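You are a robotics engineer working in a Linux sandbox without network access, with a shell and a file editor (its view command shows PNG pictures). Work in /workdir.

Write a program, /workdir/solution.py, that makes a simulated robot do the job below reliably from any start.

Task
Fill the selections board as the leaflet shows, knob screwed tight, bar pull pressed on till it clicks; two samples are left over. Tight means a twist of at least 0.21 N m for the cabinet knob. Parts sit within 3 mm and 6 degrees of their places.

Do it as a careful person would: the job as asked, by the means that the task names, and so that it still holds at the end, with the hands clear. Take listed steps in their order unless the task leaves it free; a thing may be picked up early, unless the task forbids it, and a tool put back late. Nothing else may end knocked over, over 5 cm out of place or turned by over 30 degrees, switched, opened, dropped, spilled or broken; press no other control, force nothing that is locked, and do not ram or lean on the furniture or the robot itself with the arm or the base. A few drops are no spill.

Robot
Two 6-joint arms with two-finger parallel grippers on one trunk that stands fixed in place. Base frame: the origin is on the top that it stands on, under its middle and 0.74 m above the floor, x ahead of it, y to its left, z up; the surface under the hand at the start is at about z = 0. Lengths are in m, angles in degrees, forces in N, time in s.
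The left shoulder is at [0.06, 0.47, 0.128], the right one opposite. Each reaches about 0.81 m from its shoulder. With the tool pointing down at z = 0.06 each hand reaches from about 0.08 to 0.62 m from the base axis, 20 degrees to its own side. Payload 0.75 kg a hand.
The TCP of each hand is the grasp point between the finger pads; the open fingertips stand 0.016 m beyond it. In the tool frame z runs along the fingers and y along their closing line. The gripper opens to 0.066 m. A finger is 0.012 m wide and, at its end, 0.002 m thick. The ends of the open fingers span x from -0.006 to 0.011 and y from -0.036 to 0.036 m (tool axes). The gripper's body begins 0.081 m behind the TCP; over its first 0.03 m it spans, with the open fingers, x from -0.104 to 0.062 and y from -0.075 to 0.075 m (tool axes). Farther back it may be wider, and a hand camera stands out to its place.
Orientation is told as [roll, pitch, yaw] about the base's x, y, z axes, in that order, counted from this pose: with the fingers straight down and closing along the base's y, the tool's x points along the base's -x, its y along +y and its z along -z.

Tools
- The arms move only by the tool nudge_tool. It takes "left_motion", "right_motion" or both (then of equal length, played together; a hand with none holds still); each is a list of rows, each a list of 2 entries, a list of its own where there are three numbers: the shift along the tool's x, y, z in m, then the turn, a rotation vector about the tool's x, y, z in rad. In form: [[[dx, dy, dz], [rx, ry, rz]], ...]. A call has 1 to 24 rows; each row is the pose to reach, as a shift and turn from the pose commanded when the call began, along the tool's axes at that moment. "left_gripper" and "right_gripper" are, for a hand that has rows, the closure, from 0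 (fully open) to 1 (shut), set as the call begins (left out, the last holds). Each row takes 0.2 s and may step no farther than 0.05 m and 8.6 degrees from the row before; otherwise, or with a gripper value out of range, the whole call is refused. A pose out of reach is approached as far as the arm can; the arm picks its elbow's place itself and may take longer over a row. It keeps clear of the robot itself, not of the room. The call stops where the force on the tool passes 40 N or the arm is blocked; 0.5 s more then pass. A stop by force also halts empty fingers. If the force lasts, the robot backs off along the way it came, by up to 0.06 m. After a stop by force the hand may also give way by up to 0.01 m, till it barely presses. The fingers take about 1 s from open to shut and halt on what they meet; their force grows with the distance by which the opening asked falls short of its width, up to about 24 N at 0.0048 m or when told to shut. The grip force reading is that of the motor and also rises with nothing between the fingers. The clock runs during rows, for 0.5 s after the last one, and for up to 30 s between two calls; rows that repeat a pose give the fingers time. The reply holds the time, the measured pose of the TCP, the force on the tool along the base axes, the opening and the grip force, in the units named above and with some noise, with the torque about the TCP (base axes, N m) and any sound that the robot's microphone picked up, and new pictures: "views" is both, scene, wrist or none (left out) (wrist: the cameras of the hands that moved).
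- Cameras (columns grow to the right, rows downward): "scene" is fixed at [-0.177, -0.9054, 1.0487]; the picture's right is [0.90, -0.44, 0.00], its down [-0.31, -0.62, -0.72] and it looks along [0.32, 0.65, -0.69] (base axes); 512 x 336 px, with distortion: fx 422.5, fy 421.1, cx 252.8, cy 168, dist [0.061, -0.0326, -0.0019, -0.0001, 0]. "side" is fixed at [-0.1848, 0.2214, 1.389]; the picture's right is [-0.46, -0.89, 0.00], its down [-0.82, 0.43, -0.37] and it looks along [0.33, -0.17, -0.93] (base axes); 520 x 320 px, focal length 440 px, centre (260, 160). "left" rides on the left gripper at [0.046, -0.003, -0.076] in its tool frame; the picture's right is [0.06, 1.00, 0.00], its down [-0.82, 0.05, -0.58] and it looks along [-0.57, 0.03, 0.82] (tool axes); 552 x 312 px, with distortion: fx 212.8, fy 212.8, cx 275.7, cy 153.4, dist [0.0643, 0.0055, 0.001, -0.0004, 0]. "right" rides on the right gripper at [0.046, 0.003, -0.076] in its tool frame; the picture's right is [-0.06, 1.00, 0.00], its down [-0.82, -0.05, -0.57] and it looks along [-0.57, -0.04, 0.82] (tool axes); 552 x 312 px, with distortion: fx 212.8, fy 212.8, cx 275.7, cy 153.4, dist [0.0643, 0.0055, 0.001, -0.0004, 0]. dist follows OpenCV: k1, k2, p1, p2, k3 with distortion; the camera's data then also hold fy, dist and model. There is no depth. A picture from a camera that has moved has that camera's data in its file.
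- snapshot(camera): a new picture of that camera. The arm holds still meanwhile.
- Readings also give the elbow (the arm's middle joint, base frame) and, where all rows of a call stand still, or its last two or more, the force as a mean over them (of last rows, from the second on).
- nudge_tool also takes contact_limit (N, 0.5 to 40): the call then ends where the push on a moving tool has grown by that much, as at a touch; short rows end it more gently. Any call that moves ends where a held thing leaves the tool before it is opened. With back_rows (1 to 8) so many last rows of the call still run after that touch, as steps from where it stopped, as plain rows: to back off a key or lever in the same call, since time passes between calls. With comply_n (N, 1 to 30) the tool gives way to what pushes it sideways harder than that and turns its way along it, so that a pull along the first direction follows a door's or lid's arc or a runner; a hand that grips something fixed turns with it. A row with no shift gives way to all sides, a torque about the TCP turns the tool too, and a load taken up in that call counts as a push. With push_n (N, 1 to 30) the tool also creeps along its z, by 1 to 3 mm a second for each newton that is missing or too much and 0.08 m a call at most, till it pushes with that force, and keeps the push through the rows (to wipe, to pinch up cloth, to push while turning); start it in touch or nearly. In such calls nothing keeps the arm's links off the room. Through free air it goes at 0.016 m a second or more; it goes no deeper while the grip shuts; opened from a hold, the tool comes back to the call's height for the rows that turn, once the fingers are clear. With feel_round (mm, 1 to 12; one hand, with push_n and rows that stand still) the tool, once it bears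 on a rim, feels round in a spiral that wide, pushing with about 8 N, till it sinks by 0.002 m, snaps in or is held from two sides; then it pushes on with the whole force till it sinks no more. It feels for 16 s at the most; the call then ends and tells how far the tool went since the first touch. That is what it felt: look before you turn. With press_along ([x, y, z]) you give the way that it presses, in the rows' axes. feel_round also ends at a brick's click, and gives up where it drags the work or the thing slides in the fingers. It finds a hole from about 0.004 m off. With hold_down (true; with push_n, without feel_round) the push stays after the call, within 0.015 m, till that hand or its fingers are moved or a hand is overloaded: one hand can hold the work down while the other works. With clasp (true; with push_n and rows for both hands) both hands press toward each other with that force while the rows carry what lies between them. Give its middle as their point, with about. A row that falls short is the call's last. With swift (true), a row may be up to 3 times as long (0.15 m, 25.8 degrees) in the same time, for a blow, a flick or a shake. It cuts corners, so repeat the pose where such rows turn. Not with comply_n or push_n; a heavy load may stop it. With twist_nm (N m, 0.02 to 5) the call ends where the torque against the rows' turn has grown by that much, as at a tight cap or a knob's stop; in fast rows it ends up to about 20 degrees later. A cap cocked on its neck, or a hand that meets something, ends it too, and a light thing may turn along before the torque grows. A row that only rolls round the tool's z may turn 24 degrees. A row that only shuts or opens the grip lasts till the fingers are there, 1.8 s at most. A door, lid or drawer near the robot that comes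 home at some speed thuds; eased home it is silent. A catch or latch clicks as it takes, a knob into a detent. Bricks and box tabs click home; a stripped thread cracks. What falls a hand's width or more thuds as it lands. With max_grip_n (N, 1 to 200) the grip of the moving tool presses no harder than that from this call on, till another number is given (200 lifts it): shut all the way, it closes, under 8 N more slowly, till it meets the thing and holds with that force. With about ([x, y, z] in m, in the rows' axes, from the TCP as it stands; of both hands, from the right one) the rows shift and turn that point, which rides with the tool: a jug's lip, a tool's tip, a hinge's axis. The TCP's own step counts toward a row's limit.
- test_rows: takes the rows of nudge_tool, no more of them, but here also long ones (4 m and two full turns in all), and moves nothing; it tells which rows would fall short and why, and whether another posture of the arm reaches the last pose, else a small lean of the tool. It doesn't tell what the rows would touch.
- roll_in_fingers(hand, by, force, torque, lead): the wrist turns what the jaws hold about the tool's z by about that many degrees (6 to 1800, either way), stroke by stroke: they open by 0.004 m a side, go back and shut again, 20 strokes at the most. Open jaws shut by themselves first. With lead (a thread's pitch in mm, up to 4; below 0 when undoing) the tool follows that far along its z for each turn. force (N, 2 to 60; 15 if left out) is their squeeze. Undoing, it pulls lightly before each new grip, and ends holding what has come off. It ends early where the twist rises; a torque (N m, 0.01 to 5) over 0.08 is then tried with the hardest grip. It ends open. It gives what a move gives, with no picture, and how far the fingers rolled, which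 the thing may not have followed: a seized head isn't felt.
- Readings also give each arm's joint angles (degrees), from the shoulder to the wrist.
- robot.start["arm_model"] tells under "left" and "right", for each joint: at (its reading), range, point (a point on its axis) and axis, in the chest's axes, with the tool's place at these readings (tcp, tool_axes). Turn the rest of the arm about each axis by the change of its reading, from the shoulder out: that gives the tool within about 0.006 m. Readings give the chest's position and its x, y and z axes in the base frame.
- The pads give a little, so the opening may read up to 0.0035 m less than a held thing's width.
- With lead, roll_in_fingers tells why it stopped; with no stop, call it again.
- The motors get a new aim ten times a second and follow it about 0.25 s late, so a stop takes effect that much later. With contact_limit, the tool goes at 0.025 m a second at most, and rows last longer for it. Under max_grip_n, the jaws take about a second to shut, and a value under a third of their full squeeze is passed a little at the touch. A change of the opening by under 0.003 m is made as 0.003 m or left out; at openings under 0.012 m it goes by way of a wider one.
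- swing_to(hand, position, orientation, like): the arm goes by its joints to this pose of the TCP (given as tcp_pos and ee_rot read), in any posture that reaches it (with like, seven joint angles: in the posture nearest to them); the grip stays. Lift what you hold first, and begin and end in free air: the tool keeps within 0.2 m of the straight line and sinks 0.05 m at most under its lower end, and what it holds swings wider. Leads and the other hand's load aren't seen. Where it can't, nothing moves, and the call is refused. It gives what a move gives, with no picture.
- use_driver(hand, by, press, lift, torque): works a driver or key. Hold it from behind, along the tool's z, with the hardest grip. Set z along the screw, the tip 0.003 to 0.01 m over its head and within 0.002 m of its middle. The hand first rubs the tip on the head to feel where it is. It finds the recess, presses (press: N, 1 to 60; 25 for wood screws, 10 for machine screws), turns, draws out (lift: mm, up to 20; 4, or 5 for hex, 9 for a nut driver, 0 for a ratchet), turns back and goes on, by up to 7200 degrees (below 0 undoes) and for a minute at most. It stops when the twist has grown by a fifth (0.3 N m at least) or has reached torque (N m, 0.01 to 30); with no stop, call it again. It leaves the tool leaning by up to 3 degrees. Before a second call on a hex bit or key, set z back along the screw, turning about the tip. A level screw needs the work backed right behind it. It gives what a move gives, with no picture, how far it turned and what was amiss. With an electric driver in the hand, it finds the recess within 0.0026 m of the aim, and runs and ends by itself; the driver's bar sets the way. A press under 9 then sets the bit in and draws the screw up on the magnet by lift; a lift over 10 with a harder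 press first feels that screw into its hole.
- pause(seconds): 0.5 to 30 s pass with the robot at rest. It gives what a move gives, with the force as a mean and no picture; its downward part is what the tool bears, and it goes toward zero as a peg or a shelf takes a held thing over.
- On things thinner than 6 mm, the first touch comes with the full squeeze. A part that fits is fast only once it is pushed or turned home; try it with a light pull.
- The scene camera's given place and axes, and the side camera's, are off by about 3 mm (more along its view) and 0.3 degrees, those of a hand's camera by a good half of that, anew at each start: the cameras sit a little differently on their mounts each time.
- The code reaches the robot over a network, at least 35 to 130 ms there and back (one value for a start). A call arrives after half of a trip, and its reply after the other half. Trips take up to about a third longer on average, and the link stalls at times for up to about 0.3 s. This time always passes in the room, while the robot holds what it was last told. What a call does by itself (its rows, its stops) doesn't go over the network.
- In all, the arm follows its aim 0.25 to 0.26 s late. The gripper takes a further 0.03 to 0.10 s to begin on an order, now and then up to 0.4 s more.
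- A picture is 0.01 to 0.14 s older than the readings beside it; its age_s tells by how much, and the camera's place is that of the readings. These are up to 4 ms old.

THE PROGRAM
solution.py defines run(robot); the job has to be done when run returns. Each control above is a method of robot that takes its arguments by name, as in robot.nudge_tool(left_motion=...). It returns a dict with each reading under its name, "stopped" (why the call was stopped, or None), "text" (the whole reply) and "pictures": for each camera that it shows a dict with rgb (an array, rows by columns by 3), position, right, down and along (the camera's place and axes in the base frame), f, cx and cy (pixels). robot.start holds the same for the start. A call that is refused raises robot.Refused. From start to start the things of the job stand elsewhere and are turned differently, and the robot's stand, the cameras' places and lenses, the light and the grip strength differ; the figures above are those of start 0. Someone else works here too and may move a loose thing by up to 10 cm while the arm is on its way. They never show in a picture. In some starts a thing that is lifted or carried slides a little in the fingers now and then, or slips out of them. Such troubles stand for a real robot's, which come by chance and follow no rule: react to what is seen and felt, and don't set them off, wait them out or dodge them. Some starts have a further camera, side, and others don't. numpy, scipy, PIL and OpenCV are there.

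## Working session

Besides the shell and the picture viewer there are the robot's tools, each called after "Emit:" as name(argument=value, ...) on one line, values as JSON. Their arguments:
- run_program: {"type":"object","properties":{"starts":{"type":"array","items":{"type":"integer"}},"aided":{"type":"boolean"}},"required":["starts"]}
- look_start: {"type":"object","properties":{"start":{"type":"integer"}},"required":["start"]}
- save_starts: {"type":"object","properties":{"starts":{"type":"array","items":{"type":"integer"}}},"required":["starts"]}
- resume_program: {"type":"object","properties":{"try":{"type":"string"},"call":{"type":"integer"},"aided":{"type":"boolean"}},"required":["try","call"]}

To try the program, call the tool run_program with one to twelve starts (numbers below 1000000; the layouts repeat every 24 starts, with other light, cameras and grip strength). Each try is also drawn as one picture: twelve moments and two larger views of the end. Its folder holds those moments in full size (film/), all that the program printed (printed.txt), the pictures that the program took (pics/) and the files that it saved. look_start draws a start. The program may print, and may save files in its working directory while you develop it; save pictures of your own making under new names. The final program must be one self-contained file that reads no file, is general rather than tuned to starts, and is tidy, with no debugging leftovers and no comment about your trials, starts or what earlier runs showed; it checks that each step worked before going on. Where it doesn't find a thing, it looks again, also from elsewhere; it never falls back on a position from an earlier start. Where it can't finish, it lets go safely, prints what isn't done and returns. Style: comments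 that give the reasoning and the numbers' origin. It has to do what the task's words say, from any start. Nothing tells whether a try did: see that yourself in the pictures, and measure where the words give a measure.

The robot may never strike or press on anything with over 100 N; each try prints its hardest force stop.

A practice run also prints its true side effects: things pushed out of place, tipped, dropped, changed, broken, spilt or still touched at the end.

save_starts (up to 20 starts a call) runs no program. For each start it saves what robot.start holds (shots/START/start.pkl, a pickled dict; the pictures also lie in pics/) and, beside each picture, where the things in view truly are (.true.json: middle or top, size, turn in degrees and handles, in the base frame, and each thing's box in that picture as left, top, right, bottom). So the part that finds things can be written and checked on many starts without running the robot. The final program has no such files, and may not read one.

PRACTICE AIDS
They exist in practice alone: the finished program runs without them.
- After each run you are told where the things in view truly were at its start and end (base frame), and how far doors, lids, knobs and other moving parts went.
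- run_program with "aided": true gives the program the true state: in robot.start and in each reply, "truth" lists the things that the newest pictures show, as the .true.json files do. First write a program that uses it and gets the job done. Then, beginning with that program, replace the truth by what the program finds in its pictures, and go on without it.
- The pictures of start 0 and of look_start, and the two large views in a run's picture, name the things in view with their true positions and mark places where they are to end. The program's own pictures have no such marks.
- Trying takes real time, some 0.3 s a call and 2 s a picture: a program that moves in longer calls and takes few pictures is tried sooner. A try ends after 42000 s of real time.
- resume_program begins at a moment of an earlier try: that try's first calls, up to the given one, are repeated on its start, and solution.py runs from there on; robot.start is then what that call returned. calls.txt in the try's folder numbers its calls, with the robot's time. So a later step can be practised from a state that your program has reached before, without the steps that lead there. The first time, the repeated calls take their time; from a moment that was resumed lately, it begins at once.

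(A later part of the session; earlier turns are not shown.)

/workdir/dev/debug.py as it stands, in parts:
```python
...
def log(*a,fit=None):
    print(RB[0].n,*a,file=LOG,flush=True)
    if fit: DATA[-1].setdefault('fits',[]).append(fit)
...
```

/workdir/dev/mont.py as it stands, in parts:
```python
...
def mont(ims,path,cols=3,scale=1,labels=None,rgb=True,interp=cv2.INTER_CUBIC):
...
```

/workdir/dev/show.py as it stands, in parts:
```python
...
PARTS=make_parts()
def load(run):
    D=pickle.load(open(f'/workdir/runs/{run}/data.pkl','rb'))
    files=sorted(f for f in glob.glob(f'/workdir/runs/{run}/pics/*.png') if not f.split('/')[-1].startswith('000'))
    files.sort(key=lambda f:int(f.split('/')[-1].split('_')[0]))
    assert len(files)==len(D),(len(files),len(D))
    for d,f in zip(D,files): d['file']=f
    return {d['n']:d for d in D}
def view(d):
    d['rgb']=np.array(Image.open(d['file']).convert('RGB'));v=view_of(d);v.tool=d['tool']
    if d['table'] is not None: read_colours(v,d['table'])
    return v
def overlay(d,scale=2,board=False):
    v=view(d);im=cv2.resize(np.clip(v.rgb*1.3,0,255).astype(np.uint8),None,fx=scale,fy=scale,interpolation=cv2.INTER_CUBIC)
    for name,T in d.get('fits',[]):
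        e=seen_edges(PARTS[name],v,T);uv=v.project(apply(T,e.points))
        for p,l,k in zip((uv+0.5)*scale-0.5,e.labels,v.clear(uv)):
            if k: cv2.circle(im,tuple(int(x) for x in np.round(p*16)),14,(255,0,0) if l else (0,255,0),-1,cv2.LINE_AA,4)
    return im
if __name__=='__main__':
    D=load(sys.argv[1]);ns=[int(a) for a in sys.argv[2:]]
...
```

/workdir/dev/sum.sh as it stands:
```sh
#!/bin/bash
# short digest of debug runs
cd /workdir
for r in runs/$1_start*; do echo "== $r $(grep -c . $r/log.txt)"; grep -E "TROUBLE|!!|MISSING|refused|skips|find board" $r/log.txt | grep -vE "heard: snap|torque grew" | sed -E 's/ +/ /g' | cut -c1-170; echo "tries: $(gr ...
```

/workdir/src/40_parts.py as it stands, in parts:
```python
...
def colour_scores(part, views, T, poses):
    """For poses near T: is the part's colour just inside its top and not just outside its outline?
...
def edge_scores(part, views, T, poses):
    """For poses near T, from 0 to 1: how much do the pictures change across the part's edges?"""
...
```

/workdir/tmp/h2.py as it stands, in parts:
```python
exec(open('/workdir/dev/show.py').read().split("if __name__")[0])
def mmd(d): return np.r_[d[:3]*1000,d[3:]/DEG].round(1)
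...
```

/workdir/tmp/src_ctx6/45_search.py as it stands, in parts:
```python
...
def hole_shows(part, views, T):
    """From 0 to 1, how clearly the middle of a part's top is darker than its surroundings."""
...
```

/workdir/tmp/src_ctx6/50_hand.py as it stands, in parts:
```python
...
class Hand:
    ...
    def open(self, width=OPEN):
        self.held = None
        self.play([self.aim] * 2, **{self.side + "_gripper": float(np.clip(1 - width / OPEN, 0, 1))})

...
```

Emit:
run_program(starts=[3,4,6,8,10,11], aided=true)

```text
start 3: the program ran to its end; ended at 1407 s after 738 calls; force stops 0; side effects: none; picture: runs/026_start3/film.png
truly, at the start (base frame, m): oak flooring sample middle [0.316, 0.403, 0.01], turned 8.0 degrees; walnut flooring sample middle [0.267, 0.223, 0.01], turned -102.0 degrees; marble counter sample middle [0.213, 0.378, 0.01], turned -156.0 degrees; granite counter sample middle [0.046, 0.195, 0.01], turned 163.0 degrees; teal hexagon tile middle [0.355, -0.293, 0.009], turned 91.0 degrees; orange hexagon tile middle [0.481, -0.388, 0.009], turned 4.0 degrees; green paint puck middle [0.387, -0.385, 0.009], turned 30.0 degrees; blue paint puck middle [0.312, -0.437, 0.009], turned -15.0 degrees; yellow paint puck middle [0.473, 0.031, 0.009], turned -145.0 degrees; knob backplate middle [0.194, -0.413, 0.005], turned 147.0 degrees; cabinet knob middle [0.22, -0.227, 0.015], turned -136.0 degrees; bar pull middle [0.482, -0.293, 0.007], turned -113.0 degrees; selections board middle [0.305, -0.01, 0.023], turned -90.0 degrees; pink paint puck middle [0.222, -0.31, 0.009], turned -90.0 degrees; ash flooring sample middle [0.36, 0.3, 0.01], turned -90.0 degrees; selections leaflet middle [0.619, 0.037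, 0.133], turned -88.0 degrees
truly, at the end (base frame, m): oak flooring sample middle [0.345, 0.125, 0.022], turned 90.0 degrees; walnut flooring sample middle [0.345, 0.058, 0.022], turned -90.0 degrees; marble counter sample middle [0.377, -0.01, 0.022], turned 0.0 degrees; granite counter sample middle [0.313, -0.01, 0.022], turned -90.0 degrees; teal hexagon tile middle [0.237, 0.126, 0.021], turned -30.0 degrees; green paint puck middle [0.237, -0.022, 0.021], turned 14.0 degrees; blue paint puck middle [0.237, -0.081, 0.021], turned 46.0 degrees; yellow paint puck middle [0.238, -0.142, 0.021], turned 95.0 degrees; knob backplate middle [0.345, -0.105, 0.03], turned -154.0 degrees; cabinet knob middle [0.345, -0.105, 0.05], turned -73.0 degrees; bar pull middle [0.345, -0.156, 0.047], turned 90.0 degrees; ash flooring sample middle [0.36, 0.3, 0.01], turned -90.0 degrees; pink paint puck middle [0.222, -0.31, 0.009], turned -90.0 degrees; porch column middle [0.428, 0.795, 0.024], turned -90.0 degrees
The board is filled.
calls 738 t 1407.2

start 4: the program ran to its end; ended at 1683 s after 1013 calls; force stops 0; side effects: none; picture: runs/026_start4/film.png
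truly, at the start (base frame, m): oak flooring sample middle [0.245, 0.454, 0.01], turned 58.0 degrees; walnut flooring sample middle [0.34, 0.226, 0.01], turned -102.0 degrees; marble counter sample middle [0.23, 0.32, 0.01], turned -130.0 degrees; granite counter sample middle [0.138, 0.099, 0.01], turned 49.0 degrees; teal hexagon tile middle [0.307, -0.256, 0.009], turned 123.0 degrees; orange hexagon tile middle [0.474, -0.37, 0.009], turned 15.0 degrees; green paint puck middle [0.37, -0.361, 0.009], turned -173.0 degrees; blue paint puck middle [0.098, -0.048, 0.009], turned 106.0 degrees; yellow paint puck middle [0.46, -0.123, 0.009], turned 174.0 degrees; knob backplate middle [0.102, -0.136, 0.005], turned 32.0 degrees; cabinet knob middle [0.249, -0.399, 0.015], turned 178.0 degrees; bar pull middle [0.019, -0.191, 0.007], turned 20.0 degrees; selections board middle [0.305, -0.01, 0.023], turned -90.0 degrees; ash flooring sample middle [0.36, 0.3, 0.01], turned -90.0 degrees; pink paint puck middle [0.222, -0.31, 0.009], turned -90.0 degrees; selections leaflet middle [0.605, 0.045, 0.133], turned -93.0 degrees
truly, at the end (base frame, m): oak flooring sample middle [0.345, 0.124, 0.022], turned 90.0 degrees; walnut flooring sample middle [0.345, 0.058, 0.022], turned -90.0 degrees; marble counter sample middle [0.376, -0.011, 0.022], turned 0.0 degrees; granite counter sample middle [0.312, -0.01, 0.022], turned 90.0 degrees; teal hexagon tile middle [0.237, 0.126, 0.021], turned -30.0 degrees; orange hexagon tile middle [0.237, 0.059, 0.021], turned -30.0 degrees; green paint puck middle [0.237, -0.021, 0.021], turned 169.0 degrees; blue paint puck middle [0.237, -0.082, 0.021], turned -100.0 degrees; yellow paint puck middle [0.237, -0.142, 0.021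], turned 128.0 degrees; knob backplate middle [0.344, -0.105, 0.03], turned 67.0 degrees; cabinet knob middle [0.345, -0.105, 0.05], turned -58.0 degrees; bar pull middle [0.345, -0.156, 0.047], turned -90.0 degrees; ash flooring sample middle [0.36, 0.3, 0.01], turned -90.0 degrees; pink paint puck middle [0.222, -0.31, 0.009], turned -90.0 degrees; porch column middle [0.428, 0.795, 0.024], turned -90.0 degrees
walnut: the walnut is not where it was
pull: the pull has slipped out of the fingers
pull: the pull has slipped out of the fingers
The board is filled.
calls 1013 t 1683.4

start 6: the program ran to its end; ended at 1645 s after 943 calls; force stops 0; side effects: none; picture: runs/026_start6/film.png
truly, at the start (base frame, m): oak flooring sample middle [0.212, 0.329, 0.01], turned 22.0 degrees; walnut flooring sample middle [0.276, 0.227, 0.01], turned -94.0 degrees; marble counter sample middle [0.118, 0.296, 0.01], turned 169.0 degrees; granite counter sample middle [0.106, 0.184, 0.01], turned -69.0 degrees; teal hexagon tile middle [0.346, -0.296, 0.009], turned 153.0 degrees; orange hexagon tile middle [0.534, -0.373, 0.009], turned -77.0 degrees; green paint puck middle [0.526, -0.243, 0.009], turned 92.0 degrees; blue paint puck middle [0.155, -0.365, 0.009], turned -18.0 degrees; yellow paint puck middle [0.185, -0.239, 0.009], turned 114.0 degrees; knob backplate middle [0.233, -0.4, 0.005], turned 148.0 degrees; cabinet knob middle [0.094, -0.139, 0.015], turned -41.0 degrees; bar pull middle [0.426, -0.481, 0.007], turned -4.0 degrees; selections board middle [0.305, -0.01, 0.023], turned -90.0 degrees; selections leaflet middle [0.577, 0.07, 0.133], turned -77.0 degrees; pink paint puck middle [0.222, -0.31, 0.009], turned -90.0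 degrees; ash flooring sample middle [0.36, 0.3, 0.01], turned -90.0 degrees
truly, at the end (base frame, m): oak flooring sample middle [0.345, 0.124, 0.022], turned 90.0 degrees; walnut flooring sample middle [0.345, 0.057, 0.022], turned -90.0 degrees; marble counter sample middle [0.377, -0.011, 0.022], turned 0.0 degrees; granite counter sample middle [0.312, -0.011, 0.022], turned 0.0 degrees; teal hexagon tile middle [0.237, 0.125, 0.021], turned 30.0 degrees; orange hexagon tile middle [0.237, 0.058, 0.021], turned -90.0 degrees; green paint puck middle [0.236, -0.022, 0.021], turned 137.0 degrees; blue paint puck middle [0.236, -0.082, 0.021], turned -18.0 degrees; yellow paint puck middle [0.236, -0.142, 0.021], turned 174.0 degrees; knob backplate middle [0.344, -0.106, 0.03], turned -164.0 degrees; cabinet knob middle [0.344, -0.105, 0.05], turned 38.0 degrees; bar pull middle [0.344, -0.156, 0.047], turned -90.0 degrees; ash flooring sample middle [0.36, 0.3, 0.01], turned -90.0 degrees; pink paint puck middle [0.222, -0.31, 0.009], turned -90.0 degrees; selections leaflet middle [0.577, 0.07, 0.133], turned -77.0 degrees
walnut: the walnut has slipped out of the fingers
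granite: no hand can take the granite from where it is to its place
The board is filled.
calls 943 t 1645.1

start 8: the program ran to its end; ended at 1471 s after 786 calls; force stops 0; side effects: none; picture: runs/026_start8/film.png
truly, at the start (base frame, m): oak flooring sample middle [0.439, 0.436, 0.01], turned -96.0 degrees; walnut flooring sample middle [0.424, 0.224, 0.01], turned -103.0 degrees; marble counter sample middle [0.241, 0.307, 0.01], turned 53.0 degrees; granite counter sample middle [0.131, 0.101, 0.01], turned -142.0 degrees; teal hexagon tile middle [0.425, -0.262, 0.009], turned 95.0 degrees; orange hexagon tile middle [0.262, -0.244, 0.009], turned 12.0 degrees; green paint puck middle [0.113, -0.053, 0.009], turned 146.0 degrees; blue paint puck middle [0.393, -0.373, 0.009], turned -33.0 degrees; yellow paint puck middle [0.463, -0.332, 0.009], turned -91.0 degrees; knob backplate middle [0.166, -0.355, 0.005], turned 12.0 degrees; cabinet knob middle [0.134, -0.256, 0.015], turned 91.0 degrees; bar pull middle [0.322, -0.468, 0.007], turned 52.0 degrees; selections board middle [0.305, -0.01, 0.023], turned -90.0 degrees; ash flooring sample middle [0.36, 0.3, 0.01], turned -90.0 degrees; selections leaflet middle [0.586, -0.068, 0.133], turned -85.0 degrees; pink paint puck middle [0.222, -0.31, 0.009], turned -90.0 degrees
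truly, at the end (base frame, m): oak flooring sample middle [0.345, 0.125, 0.022], turned -90.0 degrees; walnut flooring sample middle [0.344, 0.057, 0.022], turned -90.0 degrees; marble counter sample middle [0.377, -0.011, 0.022], turned 180.0 degrees; granite counter sample middle [0.313, -0.011, 0.022], turned -90.0 degrees; teal hexagon tile middle [0.237, 0.125, 0.021], turned 31.0 degrees; orange hexagon tile middle [0.237, 0.059, 0.021], turned -90.0 degrees; green paint puck middle [0.237, -0.022, 0.021], turned 161.0 degrees; blue paint puck middle [0.237, -0.081, 0.021], turned 8.0 degrees; yellow paint puck middle [0.236, -0.141, 0.021], turned 101.0 degrees; knob backplate middle [0.344, -0.106, 0.03], turned 51.0 degrees; cabinet knob middle [0.345, -0.105, 0.05], turned 157.0 degrees; bar pull middle [0.344, -0.156, 0.047], turned 90.0 degrees; ash flooring sample middle [0.36, 0.3, 0.01], turned -90.0 degrees; pink paint puck middle [0.222, -0.31, 0.009], turned -90.0 degrees
The board is filled.
calls 786 t 1470.7

start 10: the program ran to its end; ended at 1807 s after 995 calls; force stops 0; side effects: none; picture: runs/026_start10/film.png
truly, at the start (base frame, m): oak flooring sample middle [0.504, 0.311, 0.01], turned -104.0 degrees; walnut flooring sample middle [0.381, 0.221, 0.01], turned -108.0 degrees; marble counter sample middle [0.206, 0.386, 0.01], turned 80.0 degrees; granite counter sample middle [0.25, 0.241, 0.01], turned 87.0 degrees; teal hexagon tile middle [0.249, -0.515, 0.009], turned -114.0 degrees; orange hexagon tile middle [0.526, -0.409, 0.009], turned 95.0 degrees; green paint puck middle [0.179, -0.369, 0.009], turned 167.0 degrees; blue paint puck middle [0.335, -0.238, 0.009], turned 12.0 degrees;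 yellow paint puck middle [0.37, -0.481, 0.009], turned 62.0 degrees; knob backplate middle [0.541, -0.287, 0.005], turned 141.0 degrees; cabinet knob middle [0.213, -0.244, 0.015], turned 126.0 degrees; bar pull middle [0.398, -0.332, 0.007], turned -178.0 degrees; selections board middle [0.305, -0.01, 0.023], turned -90.0 degrees; ash flooring sample middle [0.36, 0.3, 0.01], turned -90.0 degrees; selections leaflet middle [0.604, 0.018, 0.133], turned -93.0 degrees; pink paint puck middle [0.222, -0.31, 0.009], turned -90.0 degrees
truly, at the end (base frame, m): oak flooring sample middle [0.344, 0.125, 0.022], turned -90.0 degrees; walnut flooring sample middle [0.344, 0.058, 0.022], turned -90.0 degrees; marble counter sample middle [0.376, -0.01, 0.022], turned -180.0 degrees; granite counter sample middle [0.313, -0.01, 0.022], turned 180.0 degrees; teal hexagon tile middle [0.236, 0.125, 0.021], turned 90.0 degrees; orange hexagon tile middle [0.236, 0.059, 0.021], turned 90.0 degrees; green paint puck middle [0.236, -0.021, 0.021], turned 137.0 degrees; blue paint puck middle [0.236, -0.082, 0.021], turned 87.0 degrees; yellow paint puck middle [0.237, -0.141, 0.021], turned -168.0 degrees; knob backplate middle [0.344, -0.105, 0.03], turned -44.0 degrees; cabinet knob middle [0.345, -0.105, 0.05], turned -168.0 degrees; bar pull middle [0.345, -0.156, 0.047], turned 90.0 degrees; ash flooring sample middle [0.36, 0.3, 0.01], turned -90.0 degrees; pink paint puck middle [0.222, -0.31, 0.009], turned -90.0 degrees; porch column middle [0.428, 0.795, 0.024], turned -90.0 degrees; selections board middle [0.304, -0.01, 0.023], turned -90.0 degrees
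granite: the granite is not where it was
pull: the pull has slipped out of the fingers
The board is filled.
calls 995 t 1807.1

start 11: the program ran to its end; ended at 947 s after 680 calls; force stops 0; side effects: none; picture: runs/026_start11/film.png
truly, at the start (base frame, m): oak flooring sample middle [0.224, 0.413, 0.01], turned 164.0 degrees; walnut flooring sample middle [0.4, 0.228, 0.01], turned 95.0 degrees; marble counter sample middle [0.07, 0.3, 0.01], turned -123.0 degrees; granite counter sample middle [0.187, 0.229, 0.01], turned 112.0 degrees; teal hexagon tile middle [0.455, -0.399, 0.009], turned 169.0 degrees; orange hexagon tile middle [0.279, -0.239, 0.009], turned -64.0 degrees; green paint puck middle [0.356, -0.45, 0.009], turned -30.0 degrees; blue paint puck middle [0.101, -0.23, 0.009], turned 14.0 degrees; yellow paint puck middle [0.498, -0.221, 0.009], turned 150.0 degrees; knob backplate middle [0.354, -0.337, 0.005], turned 11.0 degrees; cabinet knob middle [0.428, -0.482, 0.015], turned -7.0 degrees; bar pull middle [0.215, -0.412, 0.007], turned -5.0 degrees; selections board middle [0.305, -0.01, 0.023], turned -90.0 degrees; ash flooring sample middle [0.36, 0.3, 0.01], turned -90.0 degrees; selections leaflet middle [0.6, 0.08, 0.133], turned -84.0 degrees; pink paint puck middle [0.222, -0.31, 0.009], turned -90.0 degrees
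truly, at the end (base frame, m): oak flooring sample middle [0.345, 0.125, 0.022], turned 90.0 degrees; walnut flooring sample middle [0.345, 0.058, 0.022], turned 90.0 degrees; marble counter sample middle [0.07, 0.3, 0.01], turned -123.0 degrees; granite counter sample middle [0.187, 0.229, 0.01], turned 112.0 degrees; teal hexagon tile middle [0.455, -0.399, 0.009], turned 169.0 degrees; orange hexagon tile middle [0.279, -0.239, 0.009], turned -64.0 degrees; green paint puck middle [0.356, -0.45, 0.009], turned -30.0 degrees; blue paint puck middle [0.101, -0.23, 0.009], turned 14.0 degrees; yellow paint puck middle [0.498, -0.221, 0.009], turned 150.0 degrees; knob backplate middle [0.354, -0.337, 0.005], turned 11.0 degrees; cabinet knob middle [0.428, -0.482, 0.015], turned -7.0 degrees; bar pull middle [0.215, -0.412, 0.007], turned -5.0 degrees; ash flooring sample middle [0.36, 0.3, 0.01], turned -90.0 degrees; pink paint puck middle [0.222, -0.31, 0.009], turned -90.0 degrees
oak: the left arm was stopped: it fell short
marble: the marble is not where it was
marble: the marble is not where it was
marble: the marble is not where it was
marble: the marble is not where it was
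marble: the marble is not where it was
marble: the marble is not where it was
Giving up: the marble could not be fitted, and the later steps have to wait for it
Not done: marble, granite, teal, orange, green, blue, yellow, backplate, knob, pull
calls 680 t 947.0
```

```bash
cd /workdir && dev/sum.sh 026; grep -E "loose marble|plan marble|survey" runs/026_start11/log.txt | cut -c1-230 | head -12; grep "seated orange" runs/026_start3/log.txt
```

```text
== runs/026_start10 680
241 TROUBLE the granite is not where it was T[-55. 251. 10.] y87.0 t0
249 find board [ 0.6 0.5 0.1 -0. 0. -0. ] 0.9722222222222222
850 !! nudge_tool ['stopped in row 5 (right hand): the held thing left the tool; the commanded pose is now the measured one']
850 TROUBLE the pull has slipped out of the fingers T[ 97. -324. 7.] y178.0 t90
858 find board [ 0.1 -0.2 -0.2 -0. 0. 0. ] 0.9606986899563319
tries: oak2 waln1 marb1 gran1 teal1 oran2 gree1 blue1 yell1 back2 knob2 pull1  takes: 14
twist n 20 0.33 0.37]
== runs/026_start11 143
107 !! nudge_tool ["left hand out of reach, approached as far as the arm can: row 15 (row 15: the arm would meet the robot's body; short by 0.007 m and 0.0 degrees)"]
107 TROUBLE the left arm was stopped: it fell short T[-81. 423. 10.] y164.0 t0
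115 find board [ 0.1 -0. -0.1 0. 0. 0. ] 0.9810344827586207
180 refused oak 0 0 0
183 refused oak 0 0 1
186 refused oak 0 1 0
189 refused oak 0 1 1
273 TROUBLE the marble is not where it was T[-235. 310. 10.] y-123.0 t0
281 find board [ 0.3 -0.4 0.1 0. 0. 0.1] 0.9812646370023419
353 TROUBLE the marble is not where it was T[-235. 310. 10.] y-123.0 t0
361 find board [ 0. 0.1 -0.2 0. -0. 0. ] 0.9811764705882353
434 TROUBLE the marble is not where it was T[-235. 310. 10.] y-123.0 t0
442 find board [-0.1 0.2 0.2 0. 0. 0. ] 0.9858490566037735
514 TROUBLE the marble is not where it was T[-235. 310. 10.] y-123.0 t0
522 find board [ 0.1 -0.1 -0.1 0. 0. -0. ] 0.9858490566037735
595 TROUBLE the marble is not where it was T[-235. 310. 10.] y-123.0 t0
603 find board [-0.1 0.1 0.1 0. -0. -0. ] 0.9834905660377359
675 TROUBLE the marble is not where it was T[-235. 310. 10.] y-123.0 t0
tries: oak1 waln1  takes: 2
== runs/026_start3 535
654 !! nudge_tool ["right hand out of reach, approached as far as the arm can: row 1 (row 1: the arm can't take that pose from this posture; short by 0.0 m and 3.0 degree
tries: oak1 waln1 marb1 gran1 teal1 oran1 gree1 blue1 yell1 back1 knob1 pull1  takes: 14
twist n 16 0.35 0.37]
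== runs/026_start4 571
145 TROUBLE the walnut is not where it was T[ 35. 236. 10.] y-102.0 t0
154 find board [ 0.4 -0.9 0. -0. 0. -0.1] 0.9579158316633266
787 !! nudge_tool ['stopped in row 1 (right hand): the held thing left the tool; the commanded pose is now the measured one']
787 TROUBLE the pull has slipped out of the fingers T[-308. -199. 7.] y26.0 t90
795 find board [ 0.2 -0.2 -0.1 -0. 0. 0.1] 0.9461883408071748
890 !! nudge_tool ['stopped in row 5 (right hand): the held thing left the tool; the commanded pose is now the measured one']
890 TROUBLE the pull has slipped out of the fingers T[ 125. -321. 17.] y-87.0 t0
898 find board [-0.1 -0.1 -0.2 -0. 0. 0. ] 0.9529914529914529
tries: oak1 waln1 marb1 gran1 teal1 oran1 gree1 blue2 yell1 back1 knob1 pull1  takes: 15
twist n 38 0.38 0.38]
== runs/026_start6 587
148 !! nudge_tool ['stopped in row 6 (left hand): the held thing left the tool; the commanded pose is now the measured one']
148 TROUBLE the walnut has slipped out of the fingers T[-53. 234. 10.] y-79.0 t0
156 find board [ 0.3 -0.3 -0. 0. -0. -0. ] 0.9558359621451105
319 refused granite 0 1 2
322 refused granite 0 3 2
325 refused granite 0 0 2
328 refused granite 0 5 2
328 TROUBLE no hand can take the granite from where it is to its place T[-199. 194. 10.] y-69.0 t0
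333 find board [ 0.7 -0.3 0.4 -0. 0. 0. ] 0.9761273209549072
tries: oak1 waln1 marb2 gran1 teal1 oran1 gree1 blue1 yell1 back1 knob1 pull1  takes: 15
twist n 29 0.36 0.34]
== runs/026_start8 585
tries: oak1 waln1 marb1 gran2 teal1 oran1 gree1 blue1 yell1 back1 knob1 pull1  takes: 13
twist n 26 0.35 0.34]
95 survey [201.1  79.5   5.8] oak:[-82. 423.   1.]1.8 walnut:[ 95. 238.  -0.]1.9 ash:[ 54. 310.   1.]1.6 marble:[-234.  310.    2.]1.8 granite:[-119.  239.    1.]1.6 teal:[ 149. -389.   -1.]1.9 orange:[ -26. -229.   -0.]1.8 green:
174 survey [201.   79.6   5.5] oak:[-82. 423.   1.]1.8 walnut:[ 95. 239.  -1.]1.9 ash:[ 55. 311.   0.]1.6 marble:[-234.  310.    1.]1.9 granite:[-118.  239.    1.]1.6 teal:[ 150. -389.   -1.]1.7 orange:[ -26. -229.   -0.]1.8 green
265 plan marble left 2.0 lean -10 -10 open [63. 63.] True [ 95. -13. 146.  -8.  52. -26.  55.  42.  60.   4.  66. 141.]
270 loose marble [-0.1 -0.2  0.4 -0.   0.  -0.4] 1.22
273 loose marble [-0.1 -0.5 -0.6 -0.   0.   0.4] 0.93
340 survey [201.2  79.4   5.6] ash:[ 54. 310.   2.]1.5 marble:[-234.  310.    1.]1.7 granite:[-119.  239.    1.]1.5 teal:[ 150. -389.   -2.]2.0 orange:[ -27. -229.    0.]1.9 green:[  49. -440.    1.]2.0 blue:[-204. -221.    1.]2.0
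345 plan marble left 2.1 lean -10 -10 open [63. 63.] True [ 95. -13. 146.  -8.  52. -25.  55.  43.  60.   4.  66. 141.]
350 loose marble [ 0.2 -0.4 -0.3 -0.   0.  -0.4] 1.15
353 loose marble [-0.2 -0.2 -0.3  0.  -0.  -0.1] 0.88
420 survey [201.4  80.    5.7] ash:[ 54. 310.   1.]1.8 marble:[-234.  310.    2.]1.7 granite:[-118.  239.    1.]1.7 teal:[ 150. -389.   -1.]1.9 orange:[ -26. -229.    0.]1.8 green:[  49. -440.    1.]2.0 blue:[-204. -221.    1.]2.0
425 plan marble left 2.1 lean -10 -10 open [63. 63.] True [ 95. -13. 146.  -8.  52. -26.  55.  43.  60.   4.  66. 141.]
430 loose marble [ 0.2 -0.5 -0.9 -0.   0.  -0.1] 1.11
333 seated orange [ 0.2  0.5 -0.2  0.6  0.2  0.5] 1.96 rise 0.0 T[-68.  68.  21.] y-30.0 t0
```

```bash
cd /workdir && python3 dev/show.py 026_start11 270 273 && grep -E "^(65[0-9]) " runs/026_start3/log.txt | cut -c1-330; sed -n '/^315 /,/^330 /p' runs/026_start6/moves.txt | cut -c1-250; grep -E "^(179|18[0-9]) " runs/026_start11/moves.txt | cut -c1-250
```

```text
653  twists 0.09141580460512999 [ 0.   -0.01  0.09  0.16  0.23  0.23  0.28  0.32  0.25  0.32  0.31  0.28  0.31  0.35  0.37]
653  after [-0.5  0.   0.4  0.1  0.2 -6.8] T[ 40. -95.  50.] y-73.0 t0
654 !! nudge_tool ["right hand out of reach, approached as far as the arm can: row 1 (row 1: the arm can't take that pose from this posture; short by 0.0 m and 3.0 degrees)"]
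657   board 4 [ 0.1  0.1  0.3 -0.  -0.  -0. ] 0.99
657   at
315 476.7 nudge l 6 {} [0.3142, -0.0275, 0.0932] [1.4, -4.3, -5.3] 0.0633 []
317 test_rows ["left hand would fall short: row 22, 23, 24 (row 22: the arm would meet the robot's body; short by 0.014 m and 1.0 degrees; no clear posture reaches the last pose from here)"]
318 test_rows ["left hand would fall short: row 22, 23, 24 (row 22: the arm would meet the robot's body; short by 0.026 m and 2.0 degrees; no clear posture reaches the last pose from here)"]
319 test_rows ["left hand would fall short: row 23, 24 (row 23: the arm would meet the robot's body; short by 0.016 m and 0.0 degrees; no clear posture reaches the last pose from here)"]
320 test_rows ["left hand would fall short: row 22, 23, 24 (row 22: the arm would meet the robot's body; short by 0.019 m and 3.0 degrees; no clear posture reaches the last pose from here)"]
321 test_rows ["left hand would fall short: row 22, 23, 24 (row 22: the arm would meet the robot's body; short by 0.029 m and 10.0 degrees; no clear posture reaches the last pose from here)"]
322 test_rows ["left hand would fall short: row 23, 24 (row 23: the arm would meet the robot's body; short by 0.017 m and 0.0 degrees; no clear posture reaches the last pose from here)"]
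323 test_rows ["left hand would fall short: row 22, 23, 24 (row 22: the arm would meet the robot's body; short by 0.005 m and 0.0 degrees; no clear posture reaches the last pose from here)"]
324 test_rows ["left hand would fall short: row 23, 24 (row 23: the arm would meet the robot's body; short by 0.015 m and 0.0 degrees; no clear posture reaches the last pose from here)"]
325 test_rows ["left hand would fall short: row 23, 24 (row 23: the arm would meet the robot's body; short by 0.016 m and 0.0 degrees; no clear posture reaches the last pose from here)"]
326 test_rows ["left hand would fall short: row 22, 23, 24 (row 22: the arm would meet the robot's body; short by 0.02 m and 9.0 degrees; no clear posture reaches the last pose from here)"]
327 test_rows ["left hand would fall short: row 22, 23, 24 (row 22: the arm would meet the robot's body; short by 0.034 m and 20.0 degrees; no clear posture reaches the last pose from here)"]
328 test_rows ["left hand would fall short: row 23, 24 (row 23: the arm would meet the robot's body; short by 0.018 m and 0.0 degrees; no clear posture reaches the last pose from here)"]
330 483.6 nudge l 19 {} [0.343, 0.4092, 0.2471] [9.4, -1.3, 2.2] 0.0633 []
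179 test_rows ["left hand would fall short: row 17 (row 17: the arm would meet the robot's body; short by 0.016 m and 0.0 degrees; no clear posture reaches the last pose from here; it does with the tool turned by [-7.0, 13.0, 0.0] degrees about the b
180 test_rows ["left hand would fall short: row 17 (row 17: the arm would meet the robot's body; short by 0.013 m and 0.0 degrees; no clear posture reaches the last pose from here; it does with the tool turned by [-7.0, 13.0, 0.0] degrees about the b
181 test_rows ["left hand would fall short: row 20 (row 20: the arm would meet the robot's body; short by 0.022 m and 0.0 degrees; no clear posture reaches the last pose from here; it does with the tool turned by [5.0, 14.0, 0.0] degrees about the ba
182 test_rows ["left hand would fall short: row 22 (row 22: the arm would meet the robot's body; short by 0.021 m and 0.0 degrees; no clear posture reaches the last pose from here; it does with the tool turned by [5.0, 14.0, 0.0] degrees about the ba
183 test_rows ["left hand would fall short: row 22 (row 22: the arm would meet the robot's body; short by 0.018 m and 0.0 degrees; no clear posture reaches the last pose from here; it does with the tool turned by [5.0, 14.0, 0.0] degrees about the ba
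184 test_rows ["left hand would fall short: row 16 (row 16: the arm would meet the robot's body; short by 0.016 m and 0.0 degrees; no clear posture reaches the last pose from here; it does with the tool turned by [-7.0, 13.0, -2.0] degrees about the 
185 test_rows ["left hand would fall short: row 17 (row 17: the arm would meet the robot's body; short by 0.018 m and 0.0 degrees; no clear posture reaches the last pose from here; it does with the tool turned by [-7.0, 13.0, -2.0] degrees about the 
186 test_rows ["left hand would fall short: row 18 (row 18: the arm would meet the robot's body; short by 0.016 m and 0.0 degrees; no clear posture reaches the last pose from here; it does with the tool turned by [-7.0, 13.0, -2.0] degrees about the 
187 test_rows ["left hand would fall short: row 20 (row 20: the arm would meet the robot's body; short by 0.017 m and 0.0 degrees; no clear posture reaches the last pose from here; it does with the tool turned by [5.0, 14.0, 3.0] degrees about the ba
188 test_rows ["left hand would fall short: row 22 (row 22: the arm would meet the robot's body; short by 0.015 m and 0.0 degrees; no clear posture reaches the last pose from here; it does with the tool turned by [5.0, 14.0, 3.0] degrees about the ba
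189 test_rows ["left hand would fall short: row 22 (row 22: the arm would meet the robot's body; short by 0.014 m and 0.0 degrees; no clear posture reaches the last pose from here; it does with the tool turned by [5.0, 14.0, 3.0] degrees about the ba
```

View /workdir/tmp/a.png

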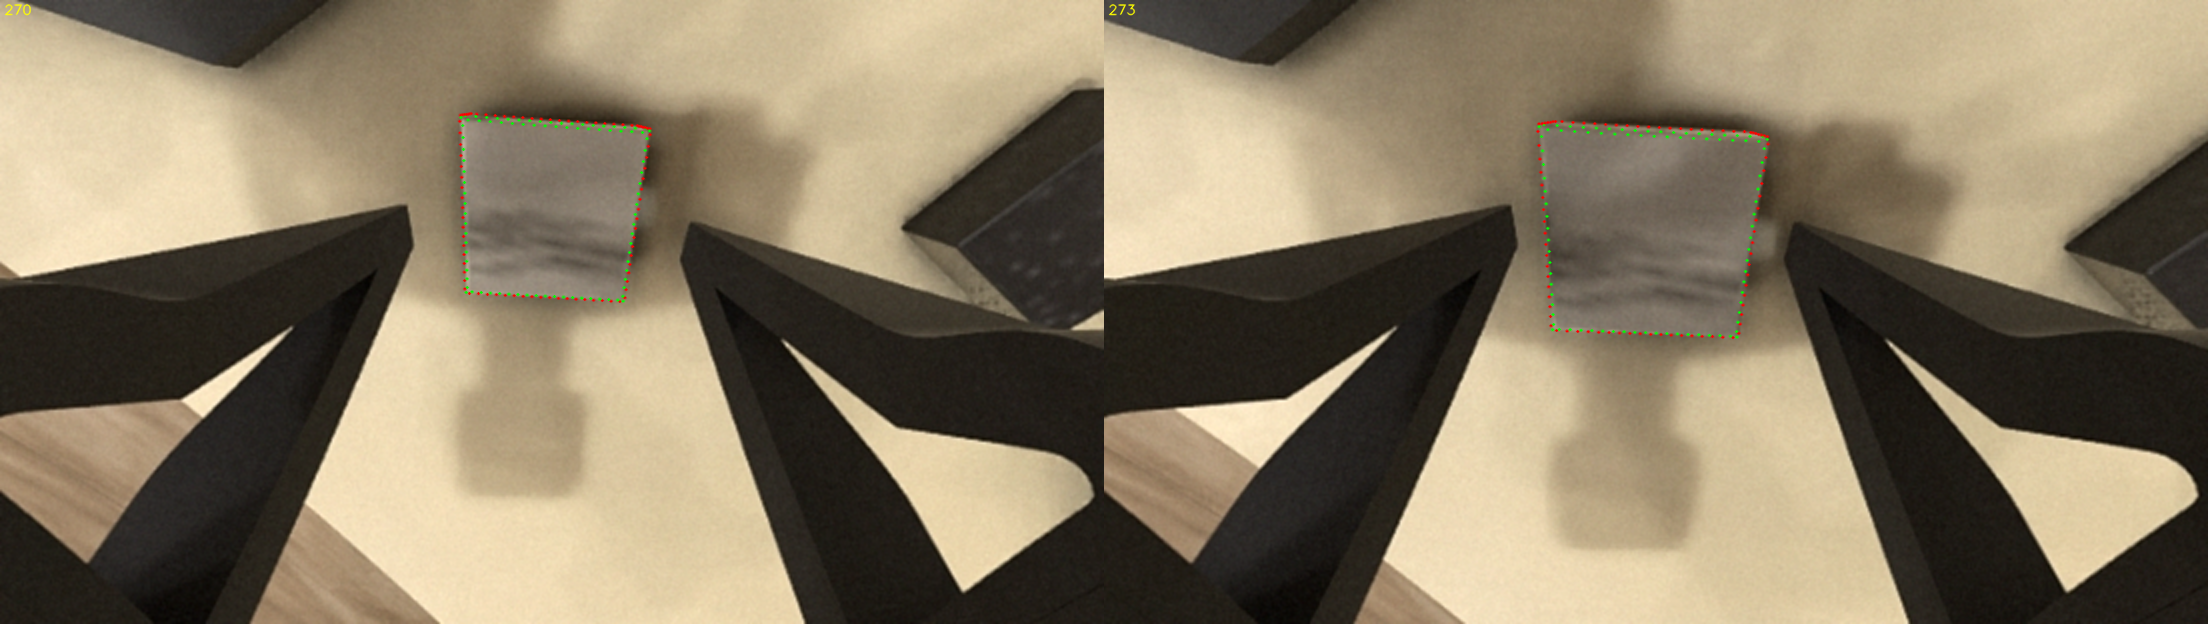

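```bash
cd /workdir && cat runs/02[0-6]_*/log.txt | grep " loose " | awk '{n=$3; s=$NF; a[n]=a[n]" "s} END{for(k in a) print k a[k]}' | python3 -c "
import sys,numpy as np
for l in sys.stdin:
    w=l.split();v=np.sort(np.array(w[1:],float));print(w[0],len(v),v[:9],np.median(v))"; cat runs/02[1-6]_*/log.txt | grep " seated " | sed -E 's/.*seated ([a-z]+) \[[^]]*\] ([0-9.]+) rise.*/\1 \2/' | awk '{a[$1]=a[$1]" "$2} END{for(k in a) print k a[k]}' | python3 -c "
import sys,numpy as np
for l in sys.stdin:
    w=l.split();v=np.sort(np.array(w[1:],float));print('seated',w[0],len(v),v[:5],np.median(v))"
```

```text
pull 84 [0.09 0.32 1.24 1.34 1.41 1.46 1.47 1.49 1.5 ] 1.69
orange 20 [1.65 1.73 1.73 1.75 1.76 1.79 1.8  1.82 1.84] 1.855
walnut 30 [0.96 1.2  1.21 1.27 1.29 1.35 1.37 1.43 1.48] 1.585
yellow 20 [1.19 1.59 1.73 1.74 1.76 1.76 1.77 1.79 1.79] 1.82
oak 33 [1.54 1.62 1.64 1.67 1.67 1.76 1.77 1.79 1.82] 1.91
backplate 43 [1.18 1.19 1.24 1.28 1.29 1.29 1.31 1.33 1.36] 1.78
marble 35 [0.   0.82 0.88 0.88 0.93 1.   1.   1.04 1.06] 1.25
knob 90 [0.   0.19 0.3  0.38 0.5  0.54 0.78 0.92 1.  ] 1.545
granite 24 [0.97 1.15 1.16 1.52 1.54 1.59 1.59 1.62 1.65] 1.705
blue 21 [1.8  1.8  1.83 1.84 1.85 1.88 1.88 1.92 1.92] 1.93
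green 20 [1.77 1.86 1.87 1.89 1.89 1.9  1.91 1.92 1.93] 1.9449999999999998
teal 27 [0.02 1.21 1.62 1.64 1.66 1.71 1.72 1.74 1.74] 1.8
seated pull 26 [1.53 1.62 1.69 1.73 1.76] 1.84
seated orange 9 [1.79 1.8  1.86 1.91 1.96] 1.96
seated walnut 10 [1.81 1.82 1.84 1.85 1.85] 1.865
seated yellow 9 [1.67 1.7  1.7  1.74 1.76] 1.76
seated oak 10 [1.92 1.92 1.93 1.93 1.93] 1.935
seated backplate 17 [1.83 1.83 1.84 1.84 1.84] 1.85
seated marble 9 [1.35 1.53 1.64 1.65 1.65] 1.65
seated knob 29 [0.49 1.53 1.54 1.56 1.57] 1.62
seated granite 9 [1.44 1.46 1.52 1.53 1.57] 1.57
seated blue 9 [1.83 1.85 1.86 1.86 1.87] 1.87
seated green 9 [1.86 1.89 1.89 1.93 1.96] 1.96
seated teal 9 [1.62 1.69 1.69 1.7  1.76] 1.76
```

```bash
cd /workdir && cat > tmp/s1.py <<'E'
exec(open('/workdir/dev/show.py').read().split("if __name__")[0])
import re
ims=[];lab=[]
for f in sorted(glob.glob('/workdir/runs/02[1-6]_*/log.txt')):
    run=f.split('/')[-2]
    if run[:3] in('023','025'): continue
    rows=[l.split() for l in open(f) if ' loose ' in l]
    rows=[(int(w[0]),w[2],float(w[-1])) for w in rows if float(w[-1])<1.22 and w[2]!='marble']
    if not rows: continue
    D=load(run);seen=set()
    for n,name,s in rows:
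        d=D[n];v=view(d);T=d['fits'][0][1];p=PARTS[name]
        c=colour_scores(p,[v],T,T[None])[0]
        if (name,round(s)) in seen: continue
        seen.add((name,round(s)))
        print(run,n,name,s,'colour',round(c,2),'edge',round(edge_scores(p,[v],T,T[None])[0],2),'hole',hole_shows(p,[v],T))
        ims.append(overlay(d,2)[:440,330:830]);lab.append(f'{run[4:]} {n} {name} {s}')
mont(ims,'/workdir/tmp/a.png',5,labels=lab)
E
python3 tmp/s1.py
```

```text
021_start2 139 walnut 1.2 colour 0.55 edge 0.45 hole 0.0
021_start2 697 knob 0.38 colour 0.53 edge 0.27 hole 0.60176355
021_start2 840 knob 0.78 colour 0.86 edge 0.49 hole 1.0
021_start7 263 teal 0.02 colour 0.0 edge 0.13 hole 0.0
021_start7 646 knob 1.01 colour 0.73 edge 0.52 hole 0.19623737
022_start2 106 backplate 1.19 colour 0.89 edge 0.56 hole 0.0
022_start2 142 knob 0.0 colour 0.0 edge 0.11 hole 0.0
022_start5 240 knob 1.2 colour 0.73 edge 0.47 hole 0.046583824
022_start9 443 knob 1.17 colour 0.83 edge 0.41 hole 0.0
024_start2 109 backplate 1.18 colour 0.88 edge 0.57 hole 0.0
024_start5 142 knob 0.19 colour 0.01 edge 0.24 hole 0.0
024_start9 328 pull 0.09 colour 0.0 edge 0.15 hole 0.5
026_start10 241 granite 0.97 colour 0.67 edge 0.57 hole 0.6761087
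026_start3 221 granite 1.16 colour 0.9 edge 0.5 hole 1.0
026_start3 412 yellow 1.19 colour 0.81 edge 0.63 hole 0.0
026_start4 142 walnut 1.21 colour 0.46 edge 0.57 hole 0.0
026_start6 402 granite 1.15 colour 0.79 edge 0.55 hole 0.7224677
```

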